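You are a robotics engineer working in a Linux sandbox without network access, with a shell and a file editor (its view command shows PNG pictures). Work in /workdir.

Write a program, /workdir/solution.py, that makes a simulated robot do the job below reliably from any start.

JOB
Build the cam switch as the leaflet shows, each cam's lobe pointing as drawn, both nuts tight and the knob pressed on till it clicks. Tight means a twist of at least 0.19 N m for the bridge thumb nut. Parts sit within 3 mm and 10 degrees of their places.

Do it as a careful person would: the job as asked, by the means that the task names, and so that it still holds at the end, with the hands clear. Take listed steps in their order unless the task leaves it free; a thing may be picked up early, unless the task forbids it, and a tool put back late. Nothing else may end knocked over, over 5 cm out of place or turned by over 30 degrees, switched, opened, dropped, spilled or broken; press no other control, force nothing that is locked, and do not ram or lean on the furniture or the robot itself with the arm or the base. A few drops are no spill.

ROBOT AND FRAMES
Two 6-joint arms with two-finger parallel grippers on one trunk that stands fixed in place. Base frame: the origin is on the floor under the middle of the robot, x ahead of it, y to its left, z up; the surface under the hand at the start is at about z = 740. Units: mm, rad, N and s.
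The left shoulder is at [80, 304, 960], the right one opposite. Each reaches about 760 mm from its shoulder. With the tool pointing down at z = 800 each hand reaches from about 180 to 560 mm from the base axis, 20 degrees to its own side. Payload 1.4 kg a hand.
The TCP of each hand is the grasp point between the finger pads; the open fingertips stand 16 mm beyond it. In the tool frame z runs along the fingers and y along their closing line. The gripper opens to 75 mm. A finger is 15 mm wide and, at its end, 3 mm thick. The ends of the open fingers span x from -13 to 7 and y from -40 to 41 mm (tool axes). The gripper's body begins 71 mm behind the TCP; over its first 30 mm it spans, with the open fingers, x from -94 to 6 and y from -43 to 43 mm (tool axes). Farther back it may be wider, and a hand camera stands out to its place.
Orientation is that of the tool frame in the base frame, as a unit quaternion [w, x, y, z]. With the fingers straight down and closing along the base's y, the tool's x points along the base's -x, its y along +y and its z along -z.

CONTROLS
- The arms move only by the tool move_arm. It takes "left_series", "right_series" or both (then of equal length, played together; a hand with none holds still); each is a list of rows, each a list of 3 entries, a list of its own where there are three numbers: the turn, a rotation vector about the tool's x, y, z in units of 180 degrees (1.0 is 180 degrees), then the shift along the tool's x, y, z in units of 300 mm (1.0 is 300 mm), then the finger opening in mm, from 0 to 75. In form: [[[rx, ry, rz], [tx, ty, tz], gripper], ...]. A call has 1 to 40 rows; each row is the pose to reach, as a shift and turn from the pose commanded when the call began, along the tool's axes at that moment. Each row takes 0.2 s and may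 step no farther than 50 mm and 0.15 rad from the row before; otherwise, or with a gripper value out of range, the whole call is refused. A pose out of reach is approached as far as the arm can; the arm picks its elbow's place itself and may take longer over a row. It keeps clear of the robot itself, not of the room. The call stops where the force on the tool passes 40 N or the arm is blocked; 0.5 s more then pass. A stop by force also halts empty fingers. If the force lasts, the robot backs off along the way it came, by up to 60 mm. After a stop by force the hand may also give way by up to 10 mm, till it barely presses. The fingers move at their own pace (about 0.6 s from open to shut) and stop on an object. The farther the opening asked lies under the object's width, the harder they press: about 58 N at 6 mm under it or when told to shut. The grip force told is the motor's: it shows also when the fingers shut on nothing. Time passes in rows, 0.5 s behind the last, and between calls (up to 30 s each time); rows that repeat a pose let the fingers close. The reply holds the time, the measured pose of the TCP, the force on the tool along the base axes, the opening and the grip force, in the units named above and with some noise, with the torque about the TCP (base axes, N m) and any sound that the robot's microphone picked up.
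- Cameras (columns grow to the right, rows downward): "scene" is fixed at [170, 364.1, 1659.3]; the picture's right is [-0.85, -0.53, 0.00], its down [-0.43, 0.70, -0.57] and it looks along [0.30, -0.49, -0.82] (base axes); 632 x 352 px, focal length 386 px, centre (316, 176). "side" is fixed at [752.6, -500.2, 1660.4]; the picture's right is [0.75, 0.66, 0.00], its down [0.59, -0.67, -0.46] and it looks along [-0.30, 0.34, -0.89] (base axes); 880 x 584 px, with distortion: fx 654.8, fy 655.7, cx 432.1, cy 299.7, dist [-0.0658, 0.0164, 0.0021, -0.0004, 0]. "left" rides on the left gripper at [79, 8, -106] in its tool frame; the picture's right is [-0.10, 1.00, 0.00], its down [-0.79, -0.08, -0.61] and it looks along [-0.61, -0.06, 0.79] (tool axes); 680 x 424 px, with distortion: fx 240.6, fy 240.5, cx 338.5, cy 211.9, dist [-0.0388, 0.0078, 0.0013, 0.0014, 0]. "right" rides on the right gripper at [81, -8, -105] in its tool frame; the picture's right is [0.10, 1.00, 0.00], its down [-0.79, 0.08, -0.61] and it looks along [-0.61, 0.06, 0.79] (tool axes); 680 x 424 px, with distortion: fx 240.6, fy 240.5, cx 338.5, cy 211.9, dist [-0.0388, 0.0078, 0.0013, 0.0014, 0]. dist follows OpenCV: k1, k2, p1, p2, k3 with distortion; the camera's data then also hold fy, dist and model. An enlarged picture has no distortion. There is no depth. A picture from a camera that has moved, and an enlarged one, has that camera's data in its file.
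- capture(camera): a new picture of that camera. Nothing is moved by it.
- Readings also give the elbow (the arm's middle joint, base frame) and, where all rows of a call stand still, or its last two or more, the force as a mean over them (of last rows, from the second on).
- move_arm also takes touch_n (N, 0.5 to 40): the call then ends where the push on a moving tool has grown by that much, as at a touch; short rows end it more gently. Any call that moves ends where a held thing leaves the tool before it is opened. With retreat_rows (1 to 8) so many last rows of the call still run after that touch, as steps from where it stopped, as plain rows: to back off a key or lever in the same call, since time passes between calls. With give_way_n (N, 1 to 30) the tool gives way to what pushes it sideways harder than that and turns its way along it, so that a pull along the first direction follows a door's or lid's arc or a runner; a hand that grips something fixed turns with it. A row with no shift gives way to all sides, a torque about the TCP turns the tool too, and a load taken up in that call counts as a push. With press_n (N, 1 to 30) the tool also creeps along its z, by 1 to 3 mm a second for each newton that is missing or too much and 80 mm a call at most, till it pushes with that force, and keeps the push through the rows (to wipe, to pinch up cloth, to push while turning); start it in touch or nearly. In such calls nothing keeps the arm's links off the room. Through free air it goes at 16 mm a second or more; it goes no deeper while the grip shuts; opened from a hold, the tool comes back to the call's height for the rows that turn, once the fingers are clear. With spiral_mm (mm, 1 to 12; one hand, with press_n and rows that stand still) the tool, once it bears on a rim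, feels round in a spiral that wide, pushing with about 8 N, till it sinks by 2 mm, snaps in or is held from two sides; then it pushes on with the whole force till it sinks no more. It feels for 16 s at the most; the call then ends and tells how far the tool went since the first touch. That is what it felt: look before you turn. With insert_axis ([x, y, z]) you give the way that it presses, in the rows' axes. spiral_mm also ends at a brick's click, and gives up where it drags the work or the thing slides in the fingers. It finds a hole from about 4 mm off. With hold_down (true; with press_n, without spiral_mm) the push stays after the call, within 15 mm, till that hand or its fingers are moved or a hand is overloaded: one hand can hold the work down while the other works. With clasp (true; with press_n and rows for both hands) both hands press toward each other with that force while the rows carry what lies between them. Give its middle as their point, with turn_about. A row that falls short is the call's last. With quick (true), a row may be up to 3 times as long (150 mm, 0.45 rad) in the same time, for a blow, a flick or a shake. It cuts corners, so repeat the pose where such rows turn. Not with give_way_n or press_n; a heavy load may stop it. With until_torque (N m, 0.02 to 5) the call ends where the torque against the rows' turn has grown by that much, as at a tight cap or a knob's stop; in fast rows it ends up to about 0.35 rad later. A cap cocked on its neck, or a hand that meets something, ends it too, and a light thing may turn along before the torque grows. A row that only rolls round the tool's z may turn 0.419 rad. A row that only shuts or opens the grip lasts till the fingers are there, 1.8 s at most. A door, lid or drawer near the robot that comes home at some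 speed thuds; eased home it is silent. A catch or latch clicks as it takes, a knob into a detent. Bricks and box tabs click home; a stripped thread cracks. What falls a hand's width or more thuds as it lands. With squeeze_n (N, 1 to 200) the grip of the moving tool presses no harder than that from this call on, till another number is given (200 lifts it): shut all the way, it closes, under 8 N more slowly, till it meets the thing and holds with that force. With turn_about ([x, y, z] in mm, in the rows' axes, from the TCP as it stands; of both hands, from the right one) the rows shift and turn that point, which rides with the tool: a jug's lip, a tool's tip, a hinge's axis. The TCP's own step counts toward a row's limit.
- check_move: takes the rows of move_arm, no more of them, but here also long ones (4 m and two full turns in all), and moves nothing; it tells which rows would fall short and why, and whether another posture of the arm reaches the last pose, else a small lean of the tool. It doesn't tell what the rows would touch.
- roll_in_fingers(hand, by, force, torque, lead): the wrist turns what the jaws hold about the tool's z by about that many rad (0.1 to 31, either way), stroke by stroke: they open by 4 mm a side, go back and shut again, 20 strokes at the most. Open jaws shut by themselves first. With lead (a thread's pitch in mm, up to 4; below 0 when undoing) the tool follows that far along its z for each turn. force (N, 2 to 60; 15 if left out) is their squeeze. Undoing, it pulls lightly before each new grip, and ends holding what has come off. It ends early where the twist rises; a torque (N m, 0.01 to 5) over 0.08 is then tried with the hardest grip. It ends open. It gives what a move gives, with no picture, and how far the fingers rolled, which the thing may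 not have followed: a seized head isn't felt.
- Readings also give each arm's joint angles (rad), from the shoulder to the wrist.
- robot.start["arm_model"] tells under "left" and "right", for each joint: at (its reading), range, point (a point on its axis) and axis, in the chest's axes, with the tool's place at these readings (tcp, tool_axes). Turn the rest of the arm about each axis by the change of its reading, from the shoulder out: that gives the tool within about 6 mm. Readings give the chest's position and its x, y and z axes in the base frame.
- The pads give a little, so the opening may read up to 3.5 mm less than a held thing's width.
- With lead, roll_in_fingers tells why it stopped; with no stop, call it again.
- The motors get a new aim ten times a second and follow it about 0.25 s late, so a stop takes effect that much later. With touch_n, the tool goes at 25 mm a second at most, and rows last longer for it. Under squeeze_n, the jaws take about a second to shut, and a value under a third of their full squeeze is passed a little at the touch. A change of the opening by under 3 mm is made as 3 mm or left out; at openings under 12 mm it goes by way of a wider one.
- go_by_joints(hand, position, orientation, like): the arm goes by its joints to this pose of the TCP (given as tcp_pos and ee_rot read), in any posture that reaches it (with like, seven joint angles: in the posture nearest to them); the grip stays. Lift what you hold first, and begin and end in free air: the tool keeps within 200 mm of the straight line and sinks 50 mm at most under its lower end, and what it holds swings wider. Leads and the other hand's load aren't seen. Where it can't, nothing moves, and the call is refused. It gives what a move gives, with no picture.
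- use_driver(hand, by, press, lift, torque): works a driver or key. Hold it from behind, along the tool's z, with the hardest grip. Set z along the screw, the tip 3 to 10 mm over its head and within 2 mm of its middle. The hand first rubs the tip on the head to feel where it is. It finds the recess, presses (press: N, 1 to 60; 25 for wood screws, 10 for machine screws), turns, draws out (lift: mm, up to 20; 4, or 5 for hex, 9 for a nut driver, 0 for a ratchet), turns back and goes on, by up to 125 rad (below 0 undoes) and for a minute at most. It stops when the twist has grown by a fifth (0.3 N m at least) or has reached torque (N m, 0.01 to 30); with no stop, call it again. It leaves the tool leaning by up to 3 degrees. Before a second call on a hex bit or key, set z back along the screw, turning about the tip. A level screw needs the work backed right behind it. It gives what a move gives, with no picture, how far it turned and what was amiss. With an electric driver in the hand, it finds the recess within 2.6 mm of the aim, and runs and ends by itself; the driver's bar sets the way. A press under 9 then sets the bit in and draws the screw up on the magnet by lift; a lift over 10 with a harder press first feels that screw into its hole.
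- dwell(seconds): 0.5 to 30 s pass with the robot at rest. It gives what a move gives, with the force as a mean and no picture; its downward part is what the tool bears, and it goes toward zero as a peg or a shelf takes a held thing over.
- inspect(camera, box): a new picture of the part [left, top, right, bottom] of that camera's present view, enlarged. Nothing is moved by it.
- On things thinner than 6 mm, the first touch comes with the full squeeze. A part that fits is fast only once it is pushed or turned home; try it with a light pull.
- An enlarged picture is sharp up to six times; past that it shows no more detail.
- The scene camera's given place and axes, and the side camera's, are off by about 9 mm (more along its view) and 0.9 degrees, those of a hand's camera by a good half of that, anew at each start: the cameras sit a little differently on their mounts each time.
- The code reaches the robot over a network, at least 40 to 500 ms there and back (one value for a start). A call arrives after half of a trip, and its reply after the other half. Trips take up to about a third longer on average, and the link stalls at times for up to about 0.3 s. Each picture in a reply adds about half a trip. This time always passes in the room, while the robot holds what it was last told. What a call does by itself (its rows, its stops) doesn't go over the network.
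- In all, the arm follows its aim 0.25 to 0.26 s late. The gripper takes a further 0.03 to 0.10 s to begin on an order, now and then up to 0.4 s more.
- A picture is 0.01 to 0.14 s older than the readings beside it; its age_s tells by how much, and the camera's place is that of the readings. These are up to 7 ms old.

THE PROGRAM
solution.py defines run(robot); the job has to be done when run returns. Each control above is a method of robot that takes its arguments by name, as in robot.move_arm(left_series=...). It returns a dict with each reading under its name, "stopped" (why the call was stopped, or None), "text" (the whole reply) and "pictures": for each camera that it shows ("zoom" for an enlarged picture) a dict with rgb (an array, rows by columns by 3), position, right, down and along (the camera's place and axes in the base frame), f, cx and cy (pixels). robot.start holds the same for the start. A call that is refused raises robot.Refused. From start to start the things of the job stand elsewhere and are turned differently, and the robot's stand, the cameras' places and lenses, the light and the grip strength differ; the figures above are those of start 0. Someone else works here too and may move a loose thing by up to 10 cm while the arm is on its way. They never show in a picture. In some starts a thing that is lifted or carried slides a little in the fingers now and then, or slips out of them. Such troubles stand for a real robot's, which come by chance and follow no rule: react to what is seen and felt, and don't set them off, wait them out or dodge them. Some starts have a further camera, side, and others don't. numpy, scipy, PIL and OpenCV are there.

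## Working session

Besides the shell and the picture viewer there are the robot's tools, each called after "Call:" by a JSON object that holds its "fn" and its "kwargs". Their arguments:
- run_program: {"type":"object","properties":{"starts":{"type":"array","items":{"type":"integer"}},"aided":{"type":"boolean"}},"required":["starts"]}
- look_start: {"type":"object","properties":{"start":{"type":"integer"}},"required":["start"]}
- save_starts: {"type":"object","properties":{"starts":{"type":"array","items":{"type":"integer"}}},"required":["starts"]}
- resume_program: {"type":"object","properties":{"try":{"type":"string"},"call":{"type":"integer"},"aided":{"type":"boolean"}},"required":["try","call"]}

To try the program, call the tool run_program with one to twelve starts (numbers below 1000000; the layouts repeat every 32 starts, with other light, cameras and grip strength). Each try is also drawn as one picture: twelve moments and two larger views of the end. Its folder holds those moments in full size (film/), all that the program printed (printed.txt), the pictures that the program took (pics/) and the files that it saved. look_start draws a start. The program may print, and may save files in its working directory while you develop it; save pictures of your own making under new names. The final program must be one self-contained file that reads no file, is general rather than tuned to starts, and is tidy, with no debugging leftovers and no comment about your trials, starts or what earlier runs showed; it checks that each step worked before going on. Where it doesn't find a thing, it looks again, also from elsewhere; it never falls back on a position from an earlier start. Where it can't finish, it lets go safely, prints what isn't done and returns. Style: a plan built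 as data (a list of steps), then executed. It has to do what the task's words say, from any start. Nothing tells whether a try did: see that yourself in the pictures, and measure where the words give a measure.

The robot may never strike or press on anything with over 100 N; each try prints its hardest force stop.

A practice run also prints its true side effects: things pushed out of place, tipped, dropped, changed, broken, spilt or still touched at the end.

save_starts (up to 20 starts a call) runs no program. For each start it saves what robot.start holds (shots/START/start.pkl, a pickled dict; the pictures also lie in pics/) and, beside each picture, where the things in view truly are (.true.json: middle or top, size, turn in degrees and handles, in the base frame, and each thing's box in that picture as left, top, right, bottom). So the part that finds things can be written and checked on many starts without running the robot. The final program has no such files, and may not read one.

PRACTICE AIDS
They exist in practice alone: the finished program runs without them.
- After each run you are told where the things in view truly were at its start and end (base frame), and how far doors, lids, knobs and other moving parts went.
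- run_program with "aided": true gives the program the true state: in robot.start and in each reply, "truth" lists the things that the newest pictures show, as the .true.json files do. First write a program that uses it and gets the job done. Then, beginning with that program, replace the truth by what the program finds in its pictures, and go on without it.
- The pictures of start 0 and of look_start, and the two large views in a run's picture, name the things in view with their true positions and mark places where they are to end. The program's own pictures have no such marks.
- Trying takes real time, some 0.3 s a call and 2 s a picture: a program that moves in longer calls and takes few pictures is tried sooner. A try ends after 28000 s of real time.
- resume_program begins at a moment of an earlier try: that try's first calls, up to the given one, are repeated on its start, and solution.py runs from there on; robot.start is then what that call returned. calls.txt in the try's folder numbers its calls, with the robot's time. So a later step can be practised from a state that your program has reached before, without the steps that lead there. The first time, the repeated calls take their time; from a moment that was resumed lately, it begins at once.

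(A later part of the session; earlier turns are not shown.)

View /workdir/v/m.png

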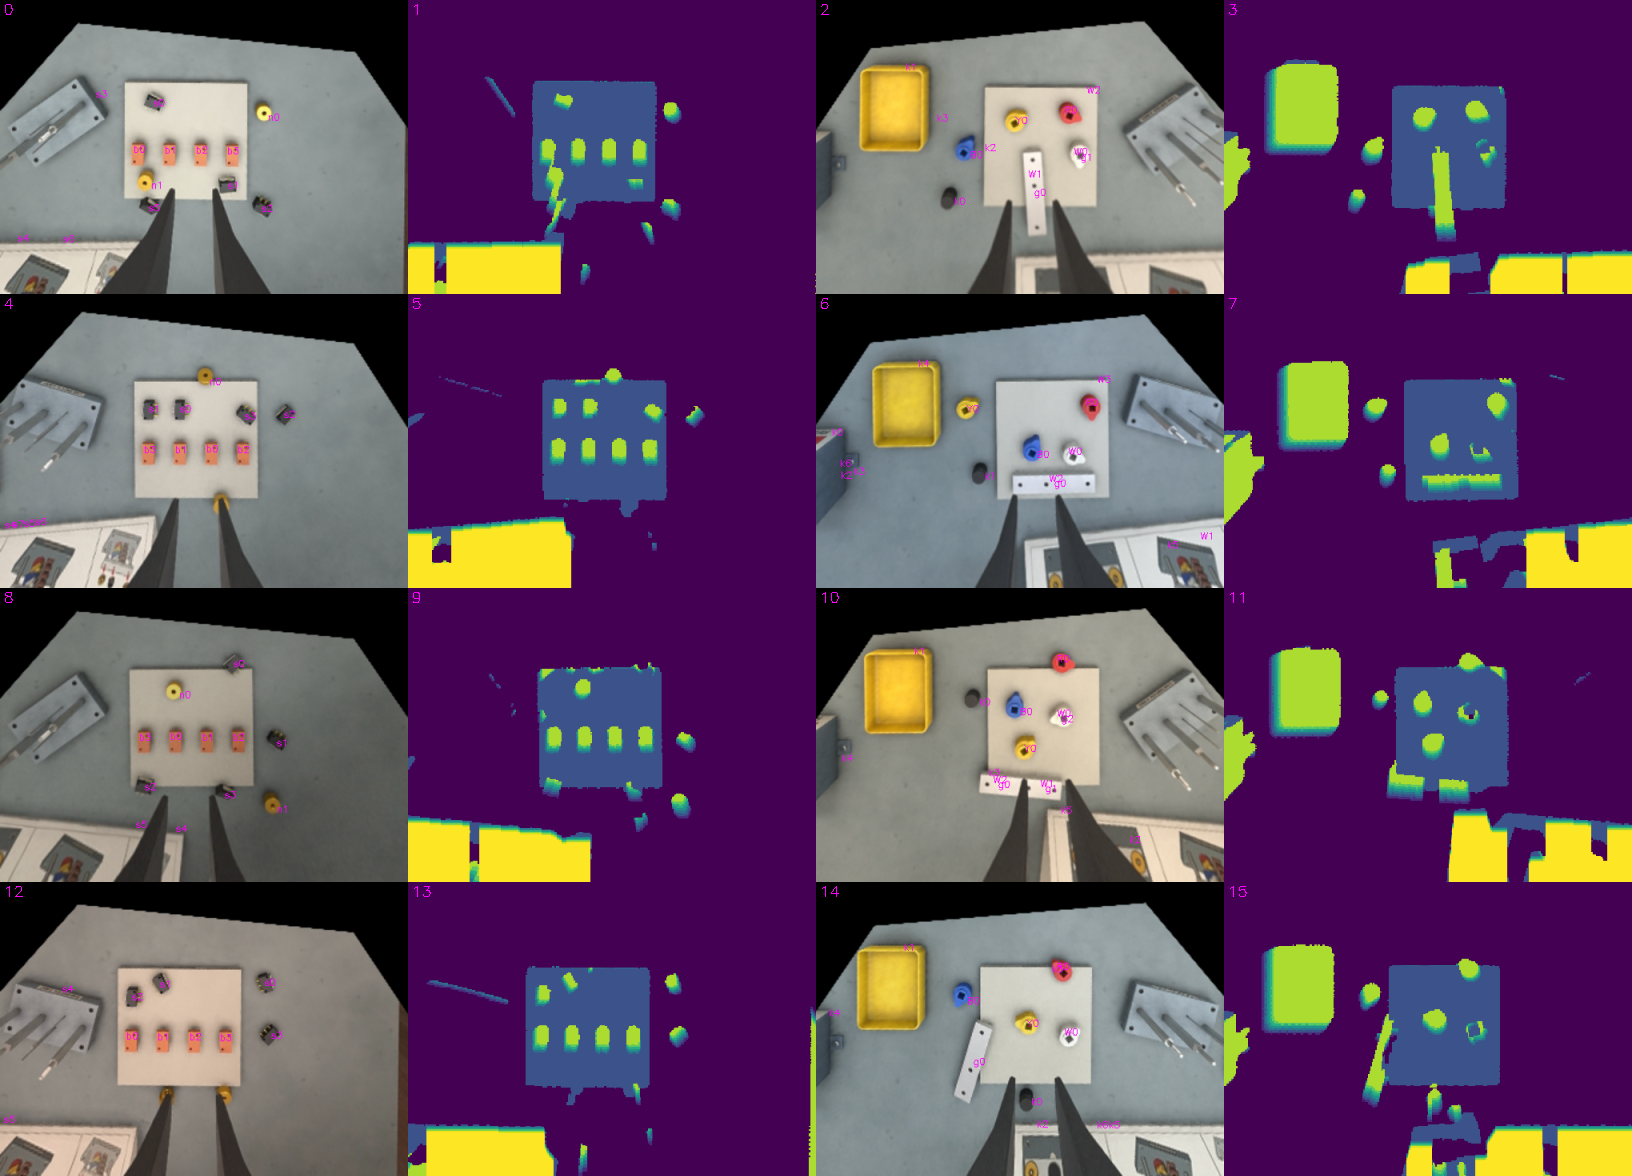

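View /workdir/v/m2.png

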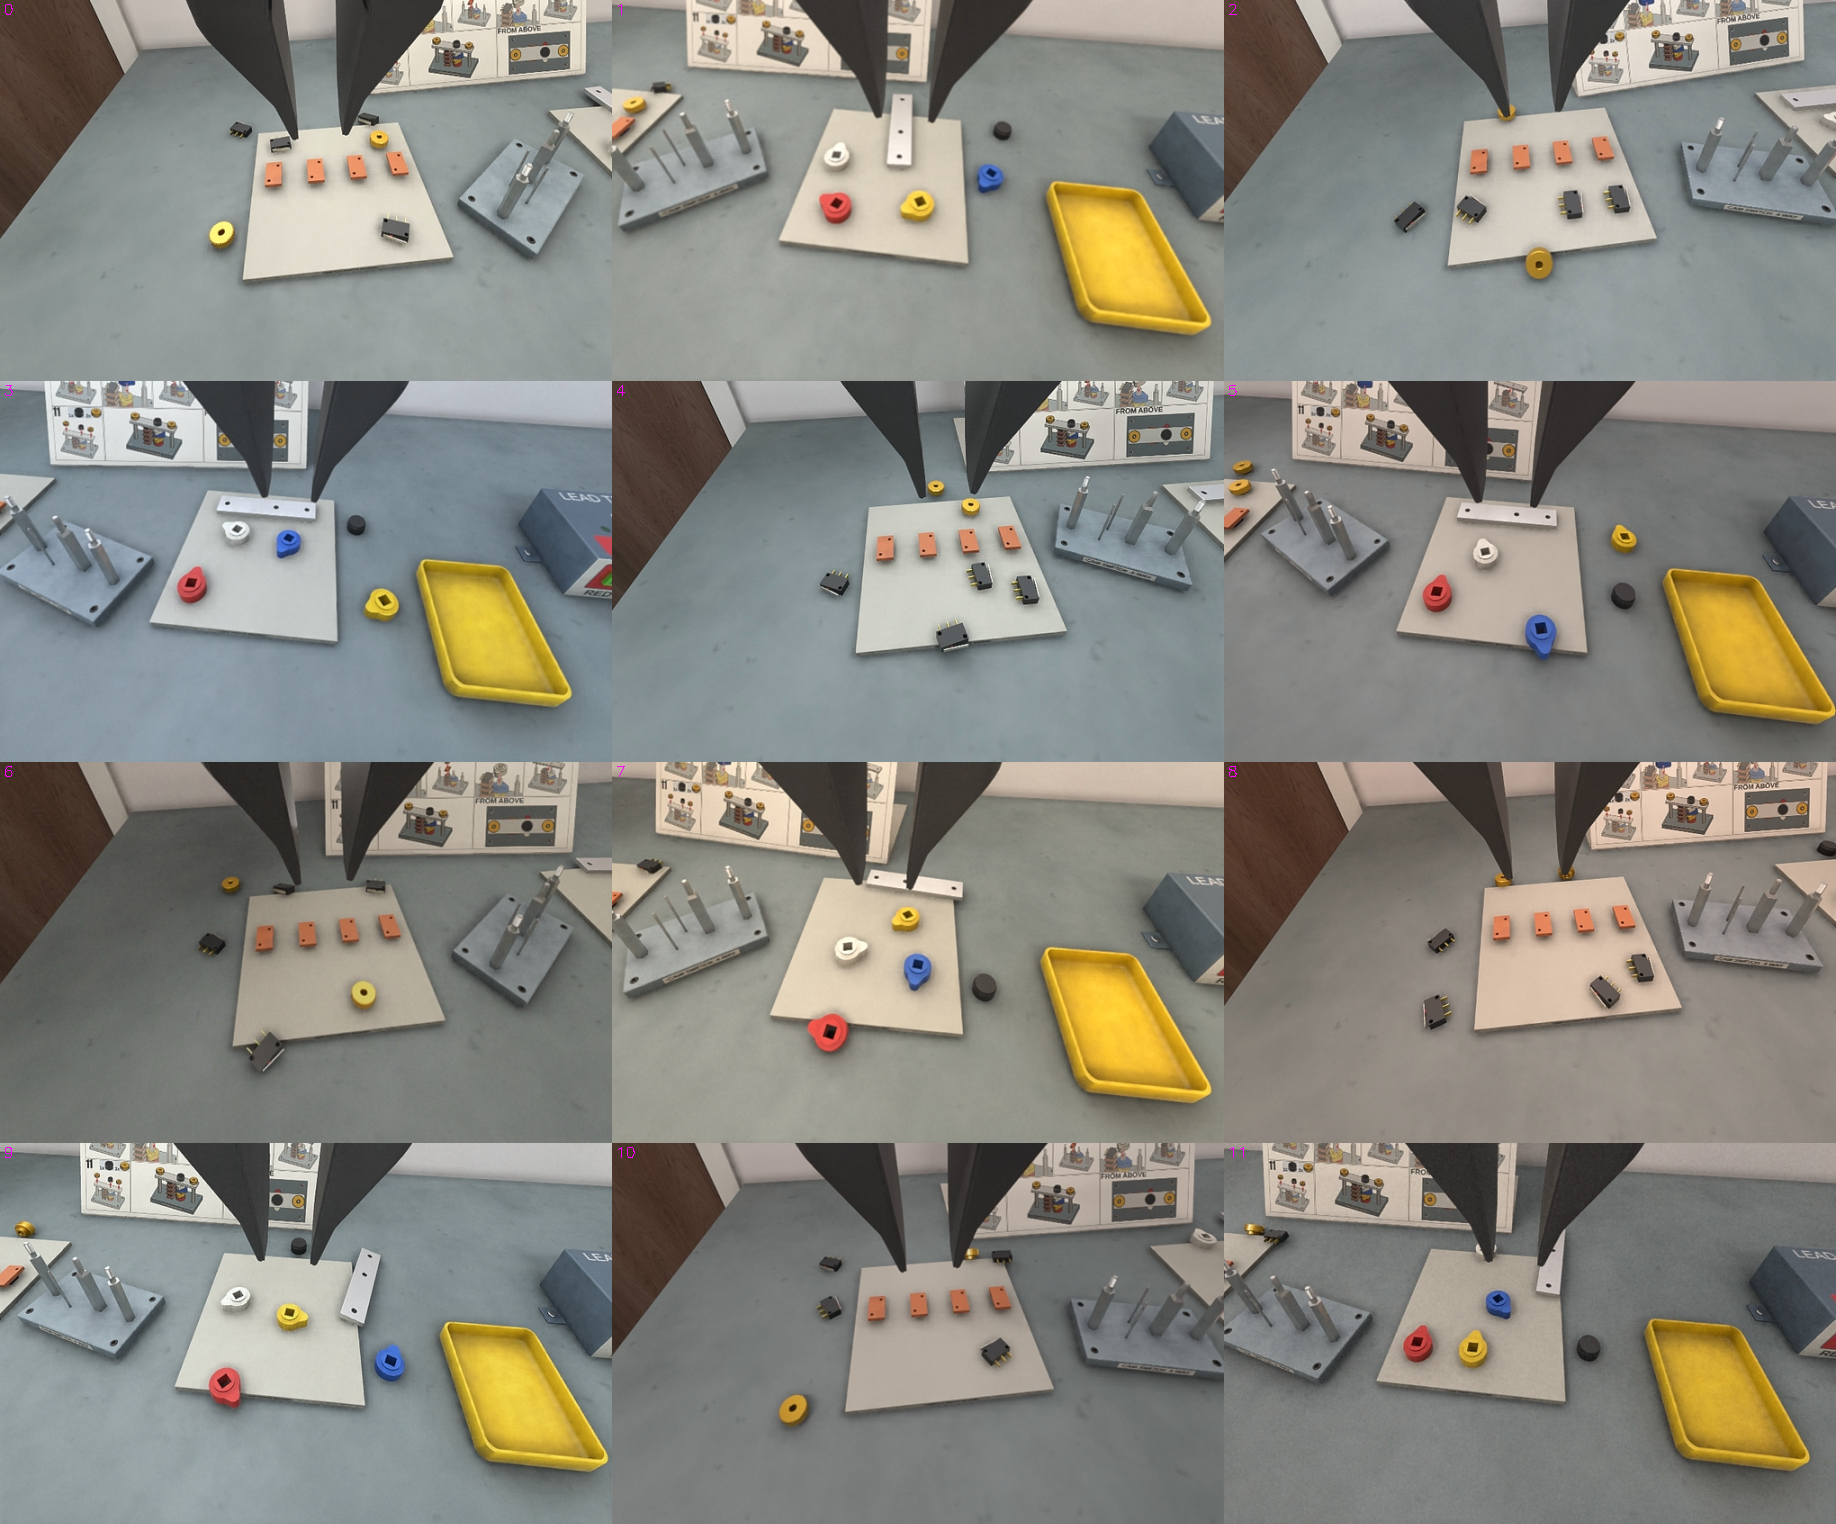

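```bash
cd /workdir; ls -la . src dev; wc -l src/* dev/*.py
```

```text
.:
total 84
drwxr-xr-x  9 agent agent  4096 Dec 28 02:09 .
drwxr-xr-x 22 root  root   4096 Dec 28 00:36 ..
drwxr-xr-x  2 agent agent  4096 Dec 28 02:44 dev
drwxr-xr-x  2 agent agent  4096 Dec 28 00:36 pics
drwxr-xr-x 37 agent agent  4096 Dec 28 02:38 runs
drwxr-xr-x 34 agent agent  4096 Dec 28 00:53 shots
-rw-r--r--  1 agent agent 43347 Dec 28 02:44 solution.py
drwxr-xr-x  2 agent agent  4096 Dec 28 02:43 src
drwxr-xr-x  3 agent agent  4096 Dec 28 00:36 start0
drwxr-xr-x  2 agent agent  4096 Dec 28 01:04 v

dev:
total 23444
drwxr-xr-x 2 agent agent     4096 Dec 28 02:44 .
drwxr-xr-x 9 agent agent     4096 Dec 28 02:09 ..
-rw-r--r-- 1 agent agent     1031 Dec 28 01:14 a1.py
-rw-r--r-- 1 agent agent      284 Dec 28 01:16 a2.py
-rw-r--r-- 1 agent agent     2289 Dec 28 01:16 a3.py
-rw-r--r-- 1 agent agent     1628 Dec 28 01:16 a4.py
-rw-r--r-- 1 agent agent     1530 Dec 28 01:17 a5.py
-rw-r--r-- 1 agent agent     1056 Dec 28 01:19 a6.py
-rw-r--r-- 1 agent agent     1500 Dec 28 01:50 b1.py
-rw-r--r-- 1 agent agent     1321 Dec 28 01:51 b2.py
-rw-r--r-- 1 agent agent      930 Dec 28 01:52 b3.py
-rw-r--r-- 1 agent agent     2890 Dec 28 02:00 b4.py
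-rw-r--r-- 1 agent agent     1394 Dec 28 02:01 b5.py
-rw-r--r-- 1 agent agent      688 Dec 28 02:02 b6.py
-rw-r--r-- 1 agent agent     1152 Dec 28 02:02 b7.py
-rw-r--r-- 1 agent agent     1097 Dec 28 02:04 b8.py
-rw-r--r-- 1 agent agent      878 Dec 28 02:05 b9.py
-rw-r--r-- 1 agent agent     1414 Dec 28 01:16 ba.py
-rw-r--r-- 1 agent agent     1751 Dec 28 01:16 base0.pkl
-rw-r--r-- 1 agent agent     4873 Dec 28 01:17 base1.pkl
-rwxr-xr-x 1 agent agent      149 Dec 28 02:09 build.sh
-rw-r--r-- 1 agent agent     1742 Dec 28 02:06 c1.py
-rw-r--r-- 1 agent agent     1263 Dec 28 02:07 c2.py
-rw-r--r-- 1 agent agent     1198 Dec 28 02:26 c3.py
-rw-r--r-- 1 agent agent 11862161 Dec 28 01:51 cal12.pkl
-rw-r--r-- 1 agent agent 11903035 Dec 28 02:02 cal13.pkl
-rw-r--r-- 1 agent agent     1868 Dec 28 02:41 d1.py
-rw-r--r-- 1 agent agent     1145 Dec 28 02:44 d2.py
-rw-r--r-- 1 agent agent     1251 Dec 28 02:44 d3.py
-rw-r--r-- 1 agent agent     5769 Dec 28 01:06 ex_base.py
-rw-r--r-- 1 agent agent     1184 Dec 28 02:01 fing.pkl
-rw-r--r-- 1 agent agent     2913 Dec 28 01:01 kin.py
-rw-r--r-- 1 agent agent      963 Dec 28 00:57 leaf.py
-rw-r--r-- 1 agent agent     1463 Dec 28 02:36 lg.py
-rw-r--r-- 1 agent agent      840 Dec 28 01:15 logs.py
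-rw-r--r-- 1 agent agent     1507 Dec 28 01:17 mbase.py
-rw-r--r-- 1 agent agent      601 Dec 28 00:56 mont.py
-rw-r--r-- 1 agent agent     2857 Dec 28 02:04 mparts.py
-rw-r--r-- 1 agent agent     6367 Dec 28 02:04 parts0.pkl
-rw-r--r-- 1 agent agent     1755 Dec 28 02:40 rec.py
-rw-r--r-- 1 agent agent    43347 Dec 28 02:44 sol.py
-rw-r--r-- 1 agent agent      698 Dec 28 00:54 truth.py
-rw-r--r-- 1 agent agent     7849 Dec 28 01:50 vis.py
-rw-r--r-- 1 agent agent     1717 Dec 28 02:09 x_pulse.py
-rw-r--r-- 1 agent agent     2654 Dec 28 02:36 x_survey.py

src:
total 64
drwxr-xr-x 2 agent agent  4096 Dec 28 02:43 .
drwxr-xr-x 9 agent agent  4096 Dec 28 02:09 ..
-rw-r--r-- 1 agent agent  2659 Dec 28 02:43 10_geom.py
-rw-r--r-- 1 agent agent 10920 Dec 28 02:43 20_vision.py
-rw-r--r-- 1 agent agent  5628 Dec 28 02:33 25_shapes.py
-rw-r--r-- 1 agent agent  3283 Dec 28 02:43 27_kinds.py
-rw-r--r-- 1 agent agent  3351 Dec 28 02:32 30_chain.py
-rw-r--r-- 1 agent agent  8716 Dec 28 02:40 40_hand.py
-rw-r--r-- 1 agent agent  2950 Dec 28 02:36 50_calib.py
-rw-r--r-- 1 agent agent  5840 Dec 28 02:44 60_find.py
   108 src/10_geom.py
   219 src/20_vision.py
   135 src/25_shapes.py
    69 src/27_kinds.py
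    62 src/30_chain.py
   182 src/40_hand.py
    63 src/50_calib.py
   105 src/60_find.py
    23 dev/a1.py
     6 dev/a2.py
    26 dev/a3.py
    26 dev/a4.py
    31 dev/a5.py
    21 dev/a6.py
    25 dev/b1.py
    18 dev/b2.py
    18 dev/b3.py
    45 dev/b4.py
    24 dev/b5.py
     9 dev/b6.py
    17 dev/b7.py
    18 dev/b8.py
    11 dev/b9.py
    20 dev/ba.py
    22 dev/c1.py
    20 dev/c2.py
    18 dev/c3.py
    27 dev/d1.py
    18 dev/d2.py
    19 dev/d3.py
   108 dev/ex_base.py
    58 dev/kin.py
    18 dev/leaf.py
    25 dev/lg.py
    14 dev/logs.py
    16 dev/mbase.py
    13 dev/mont.py
    49 dev/mparts.py
    34 dev/rec.py
   943 dev/sol.py
    11 dev/truth.py
   138 dev/vis.py
    23 dev/x_pulse.py
    33 dev/x_survey.py
  2888 total
```

```bash
cd /workdir; cat src/10_geom.py src/20_vision.py
```

```text
"""Builds the cam switch with the two hand cameras as its only eyes.

Parts are found by fitting their edges, taken with a grip that also suits their seat (by way of
a rest on the table where no such grip is in reach), measured in the hand and steered onto their
posts by sight. Lengths are in mm; poses are 4 x 4 matrices; angles are in rad unless a name or
a helper (rx, ry, rz) says degrees.
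"""
from dataclasses import dataclass
from functools import cache, cached_property
from itertools import product

import cv2
import numpy as np
from scipy import ndimage
from scipy.optimize import least_squares
from scipy.spatial import ConvexHull
from scipy.spatial.transform import Rotation

TABLE = 740.0
UP = np.array([0.0, 0.0, 1.0])
norm = np.linalg.norm


class Trouble(Exception):
    """Something did not go as planned; the step may be tried again."""


# ---------------------------------------------------------------- poses

def turn(vector):
    return cv2.Rodrigues(np.asarray(vector, float))[0]


def turn_of(R):
    return Rotation.from_matrix(R[:3, :3]).as_rotvec()


def spin(axis, angle):
    """Turns about the x, y or z axis (0, 1, 2), one for each angle."""
    R = np.zeros(np.shape(angle) + (3, 3))
    i, j = (axis + 1) % 3, (axis + 2) % 3
    R[..., axis, axis] = 1
    R[..., i, i] = R[..., j, j] = np.cos(angle)
    R[..., j, i] = np.sin(angle)
    R[..., i, j] = -np.sin(angle)
    return R


def rx(degrees):
    return spin(0, np.radians(degrees))


def ry(degrees):
    return spin(1, np.radians(degrees))


def rz(degrees):
    return spin(2, np.radians(degrees))


def pose(p=(0, 0, 0), R=np.eye(3)):
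    T = np.zeros(np.broadcast_shapes(np.shape(p)[:-1], np.shape(R)[:-2]) + (4, 4))
    T[..., :3, :3], T[..., :3, 3], T[..., 3, 3] = R, p, 1
    return T


def inv(T):
    return np.linalg.inv(T)


def at(T, points):
    return np.asarray(points, float) @ T[:3, :3].T + T[:3, 3]


def shifted(T, by):
    return pose(T[..., :3, 3] + by, T[..., :3, :3])


def about(point, R):
    """The motion that turns by R about a point."""
    return pose(point - R @ point, R)


def blend(A, B, share):
    return pose(A[:3, 3] + share * (B[:3, 3] - A[:3, 3]), A[:3, :3] @ turn(share * turn_of(inv(A) @ B)))


def unit(v):
    return v / max(norm(v), 1e-9)


def degrees_between(a, b):
    return np.degrees(np.arccos(np.clip(unit(a) @ unit(b), -1, 1)))


def heading(v):
    return np.degrees(np.arctan2(v[1], v[0]))


def wrapped(degrees):
    return (degrees + 180) % 360 - 180


def pointing(yaw, tilt):
    """Tool axes with a level closing line; the fingers point down and by tilt toward yaw."""
    return rz(yaw) @ ry(180 - tilt)


# ---------------------------------------------------------------- seeing

DIRECTIONS = 8  # edge directions told apart in the coarse search


def ring(radius, count, centre=(0, 0), start=0):
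    angle = np.radians(start + np.arange(count) * 360 / count)
    return centre + radius * np.c_[np.cos(angle), np.sin(angle)]


def rect(length, width, centre=(0, 0)):
    return np.array([[-1, -1], [1, -1], [1, 1], [-1, 1]]) * [length / 2, width / 2] + centre


def level(outline, z):
    return np.c_[outline, np.full(len(outline), z)]


class Shape:
    """Weighted edge points to look for, and convex solids that hide things or stand in the way."""

    def __init__(self):
        self.edge = np.zeros((0, 7))  # place, direction, weight
        self.cones = []
        self.planes = np.zeros((0, 4))
        self.first = []
        self.pieces = []
        self.corners = np.zeros((0, 3))

    def line(self, a, b, weight, count):
        if weight:
            self.edge = np.vstack([self.edge, self.dots(a, b, weight, count)])

    @staticmethod
    def dots(a, b, weight, count):
        a, b = np.array(a, float), np.array(b, float)
        share = 0.05 + 0.9 * (np.arange(count) + 0.5) / count
        return np.c_[a + np.outer(share, b - a), np.tile([*unit(b - a), weight], (count, 1))]

    def circle(self, centre, z, radius, weight, count, span=(0, 360)):
        angle = np.radians(span[0] + (np.arange(count) + 0.5) / count * (span[1] - span[0]))
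        c, s = np.cos(angle), np.sin(angle)
        self.edge = np.vstack([self.edge, np.c_[level(centre + radius * np.c_[c, s], z), -s, c, 0 * s, weight + 0 * s]])

    def outline(self, corners, weight, count):
        for a, b in zip(corners, np.roll(corners, 1, 0)):
            self.line(a, b, weight, count)

    def solid(self, *corners):
        corners = np.vstack(corners)
        self.first.append(len(self.planes))
        self.planes = np.vstack([self.planes, np.unique(ConvexHull(corners).equations.round(4), axis=0)])
        self.pieces.append(corners)
        self.corners = np.vstack(self.pieces)

    def prism(self, foot, top, weights, counts):
        """Weights are for the top, side and foot edges; counts for the level and the side edges."""
        self.solid(foot, top)
        self.outline(top, weights[0], counts[0])
        self.outline(foot, weights[2], counts[0])
        for a, b in zip(foot, top):
            self.line(a, b, weights[1], counts[1])

    def cone(self, centre, z0, r0, z1, r1, weight=0, count=0):
        self.solid(level(ring(r0, 16, centre), z0), level(ring(r1, 16, centre), z1))
        if weight:
            self.cones.append((np.array(centre), z0, r0, z1, r1, weight, count))

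    def edges(self, eye):
        """The fixed edges and the outlines of the round faces as seen from the eye."""
        edges = [self.edge]
        for centre, z0, r0, z1, r1, weight, count in self.cones:
            toward = eye[:2] - centre
            cosine = (r0 + (r1 - r0) * (eye[2] - z0) / (z1 - z0)) / max(norm(toward), 1e-6)
            for side in (-1, 1) if abs(cosine) < 1 else ():
                angle = np.arctan2(toward[1], toward[0]) + side * np.arccos(cosine)
                out = np.array([np.cos(angle), np.sin(angle)])
                edges.append(self.dots([*centre + r0 * out, z0], [*centre + r1 * out, z1], weight, count))
        return np.vstack(edges)

    def hides(self, eye, points, margin):
        outside = self.planes @ [*eye, 1] - margin
        rate = (points - eye) @ self.planes[:, :3].T
        rate[np.abs(rate) < 1e-9] = 1e-9
        cross = -outside / rate
        enter = np.maximum.reduceat(np.where(rate < 0, cross, 0), self.first, axis=1)
        leave = np.minimum.reduceat(np.where(rate > 0, cross, 1), self.first, axis=1)
        return ((enter < leave) & (enter < 1) & (leave > 0)).any(1)

    def distance(self, points):
        """About how far each point lies outside the solids."""
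        return np.maximum.reduceat(points @ self.planes[:, :3].T + self.planes[:, 3], self.first, axis=1).min(1)


class View:
    """An undistorted picture and the pose of the camera that took it."""

    def __init__(self, picture, camera):
        self.camera, self.f = camera, picture["f"]
        self.centre = np.array([picture["cx"], picture["cy"]]) - 0.5
        self.rgb = picture["rgb"]
        self.image = cv2.GaussianBlur(self.rgb.astype(np.float32), (0, 0), 0.8)
        self.size = np.array(self.rgb.shape[1::-1])

    def project(self, local):
        return local[..., :2] / np.maximum(local[..., 2:], 1e-3) * self.f + self.centre

    def pixel(self, points):
        return self.project(at(inv(self.camera), points))

    def ray(self, pixel):
        return unit(self.camera[:3, :3] @ [*(pixel - self.centre) / self.f, 1])

    def inside(self, pixels, border=3):
        return ((pixels > border) & (pixels < self.size - 1 - border)).all(-1)

    def visible(self, shape, T, screens=()):
        """Edge points in sight, their weights, pixels and normals. Screens are (shape, pose) pairs."""
        M = inv(self.camera) @ T
        eye = inv(M)[:3, 3]
        edge = shape.edges(eye)
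        local = at(M, edge[:, :3])
        edge = edge[(local[:, 2] > 20) & self.inside(self.project(local))]
        if shape.first:
            edge = edge[~shape.hides(eye, edge[:, :3], -0.15)]
        for screen, S in screens:
            edge = edge[~screen.hides(at(inv(S), self.camera[:3, 3]), at(inv(S) @ T, edge[:, :3]), 0.7)]
        local = at(M, edge[:, :3])
        pixels = self.project(local)
        along = self.project(local + 0.1 * edge[:, 3:6] @ M[:3, :3].T) - pixels
        length = norm(along, axis=1)
        keep = length > 0.012 * self.f / local[:, 2]
        normals = along[keep, ::-1] / length[keep, None] * [-1, 1]
        return edge[keep, :3], edge[keep, 6], pixels[keep], normals

    def edges_near(self, pixels, normals, reach):
        """The three strongest edges along each normal: their offsets and how sure they are."""
        steps = np.arange(-reach - 2, reach + 3)
        profile = 0
        for aside in (-1.5, 0, 1.5):
            grid = (pixels + aside * normals[:, ::-1] * [1, -1])[:, None] + steps[:, None] * normals[:, None]
            profile = profile + cv2.remap(self.image, grid.astype(np.float32), None, cv2.INTER_LINEAR,
                                          borderMode=cv2.BORDER_REPLICATE) / 3
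        slope = np.sqrt(((profile[:, 2:] - profile[:, :-2]) ** 2).mean(2)) / 2
        a, b, c = slope[:, :-2], slope[:, 1:-1], slope[:, 2:]
        strength = np.where((b > a) & (b >= c), b, 0)
        offset = steps[2:-2] + 0.5 * (a - c) / np.minimum(a - 2 * b + c, -1e-6) * (strength > 0)
        best = np.argsort(-strength, axis=1)[:, :3]
        strength = np.take_along_axis(strength, best, 1)
        sure = strength ** 2 / (strength ** 2 + 1.5 ** 2) * np.sqrt(strength / (strength[:, :1] + 1e-6))
        return np.take_along_axis(offset, best, 1), sure

    def edge_maps(self, shrink):
        """For each direction, how much more edge there is at a pixel than round it."""
        image = 16 * np.sqrt(cv2.resize(self.image, None, fx=1 / shrink, fy=1 / shrink, interpolation=cv2.INTER_AREA) + 4)
        gx, gy = cv2.Sobel(image, -1, 1, 0) / 8, cv2.Sobel(image, -1, 0, 1) / 8
        a, b = (gx * gx - gy * gy).mean(2), 2 * (gx * gy).mean(2)
        strength, angle = np.hypot(a, b), np.arctan2(b, a)
        maps = []
        for k in range(DIRECTIONS):
            edge = strength / (strength + 1.5 ** 2) * np.maximum(np.cos(angle - 2 * np.pi * k / DIRECTIONS), 0) ** 2
            edge = (edge + cv2.dilate(edge, np.ones((3, 3), np.uint8))) / 2
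            maps.append(edge - 0.6 * cv2.blur(edge, (13, 13)))
        return np.array(maps, np.float32)


def search(shape, guesses, view, radius, shrink=2, screens=()):
    """Slides each guessed pose over the picture by up to radius pixels; gives them back best first."""
    r = int(radius / shrink)
    maps = np.pad(view.edge_maps(shrink), ((0, 0), (r + 1, r + 1), (r + 1, r + 1)))
    found = []
    for T in guesses:
        _, weights, pixels, normals = view.visible(shape, T, screens)
        if len(weights) < 12:
            continue
        bins = np.round(np.arctan2(normals[:, 1], normals[:, 0]) / np.pi * DIRECTIONS).astype(int) % DIRECTIONS
        votes = np.zeros((2 * r + 1, 2 * r + 1), np.float32)
        for k, (x, y), weight in zip(bins, ((pixels + 0.5) / shrink).astype(int) + 1, weights.astype(np.float32)):
            votes += weight * maps[k, y:y + 2 * r + 1, x:x + 2 * r + 1]
        y, x = np.unravel_index(votes.argmax(), votes.shape)
        was, now = view.ray(pixels.mean(0)), view.ray(pixels.mean(0) + np.array([x - r, y - r]) * shrink)
        found.append((votes[y, x] / (weights.sum() + 10), about(view.camera[:3, 3], turn(np.cross(was, now))) @ T))
    return [T for _, T in sorted(found, key=lambda item: -item[0])]


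def fit(sights, T, reaches=(12, 6, 3), screens=(), spread=None):
    """Pulls a pose onto the edges in (shape, view) pairs. Gives the pose and the share of edges met.

    With spread (mm and degrees along and about the shape's axes) the first guess counts as a measurement."""
    guess, score = T, 0
    trust = np.zeros(6) if spread is None else 1 / (np.array(spread) * np.r_[1, 1, 1, np.radians([1, 1, 1])]) ** 2
    for reach in reaches:
        matches = []
        for shape, view in sights:
            points, weights, pixels, normals = view.visible(shape, T, screens)
            if len(points) > 2:
                offsets, sure = view.edges_near(pixels, normals, reach)
                matches.append((view, points, weights, normals, (pixels * normals).sum(1)[:, None] + offsets, sure))
        if not matches:
            return T, 0
        for sigma in np.maximum(reach * np.array([0.6, 0.4, 0.28, 0.2, 0.2]), 0.6):
            back = inv(T) @ guess
            H, g, met, total = np.diag(trust), trust * np.r_[back[:3, 3], turn_of(back)], 0, 5
            for view, points, weights, normals, targets, sure in matches:
                M = inv(view.camera) @ T
                local = at(M, points)
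                miss = targets - (view.project(local) * normals).sum(1)[:, None]
                pull = sure / (1 + (miss / sigma) ** 2) ** 2
                pick = np.arange(len(miss)), pull.argmax(1)
                slide = np.c_[normals, -(normals * local[:, :2]).sum(1) / local[:, 2]] * view.f / local[:, 2:] @ M[:3, :3]
                J = np.c_[slide, np.cross(points, slide)]
                w = pull[pick] * weights / sigma ** 2
                H, g = H + J.T @ (J * w[:, None]), g + J.T @ (w * miss[pick])
                met, total = met + weights @ (sure[pick] * np.exp(-miss[pick] ** 2 / 2)), total + weights.sum()
            step = np.linalg.solve(H + np.diag([0.02] * 3 + [30] * 3), g)
            T, score = T @ pose(step[:3], turn(step[3:])), met / total
    return T, score
```

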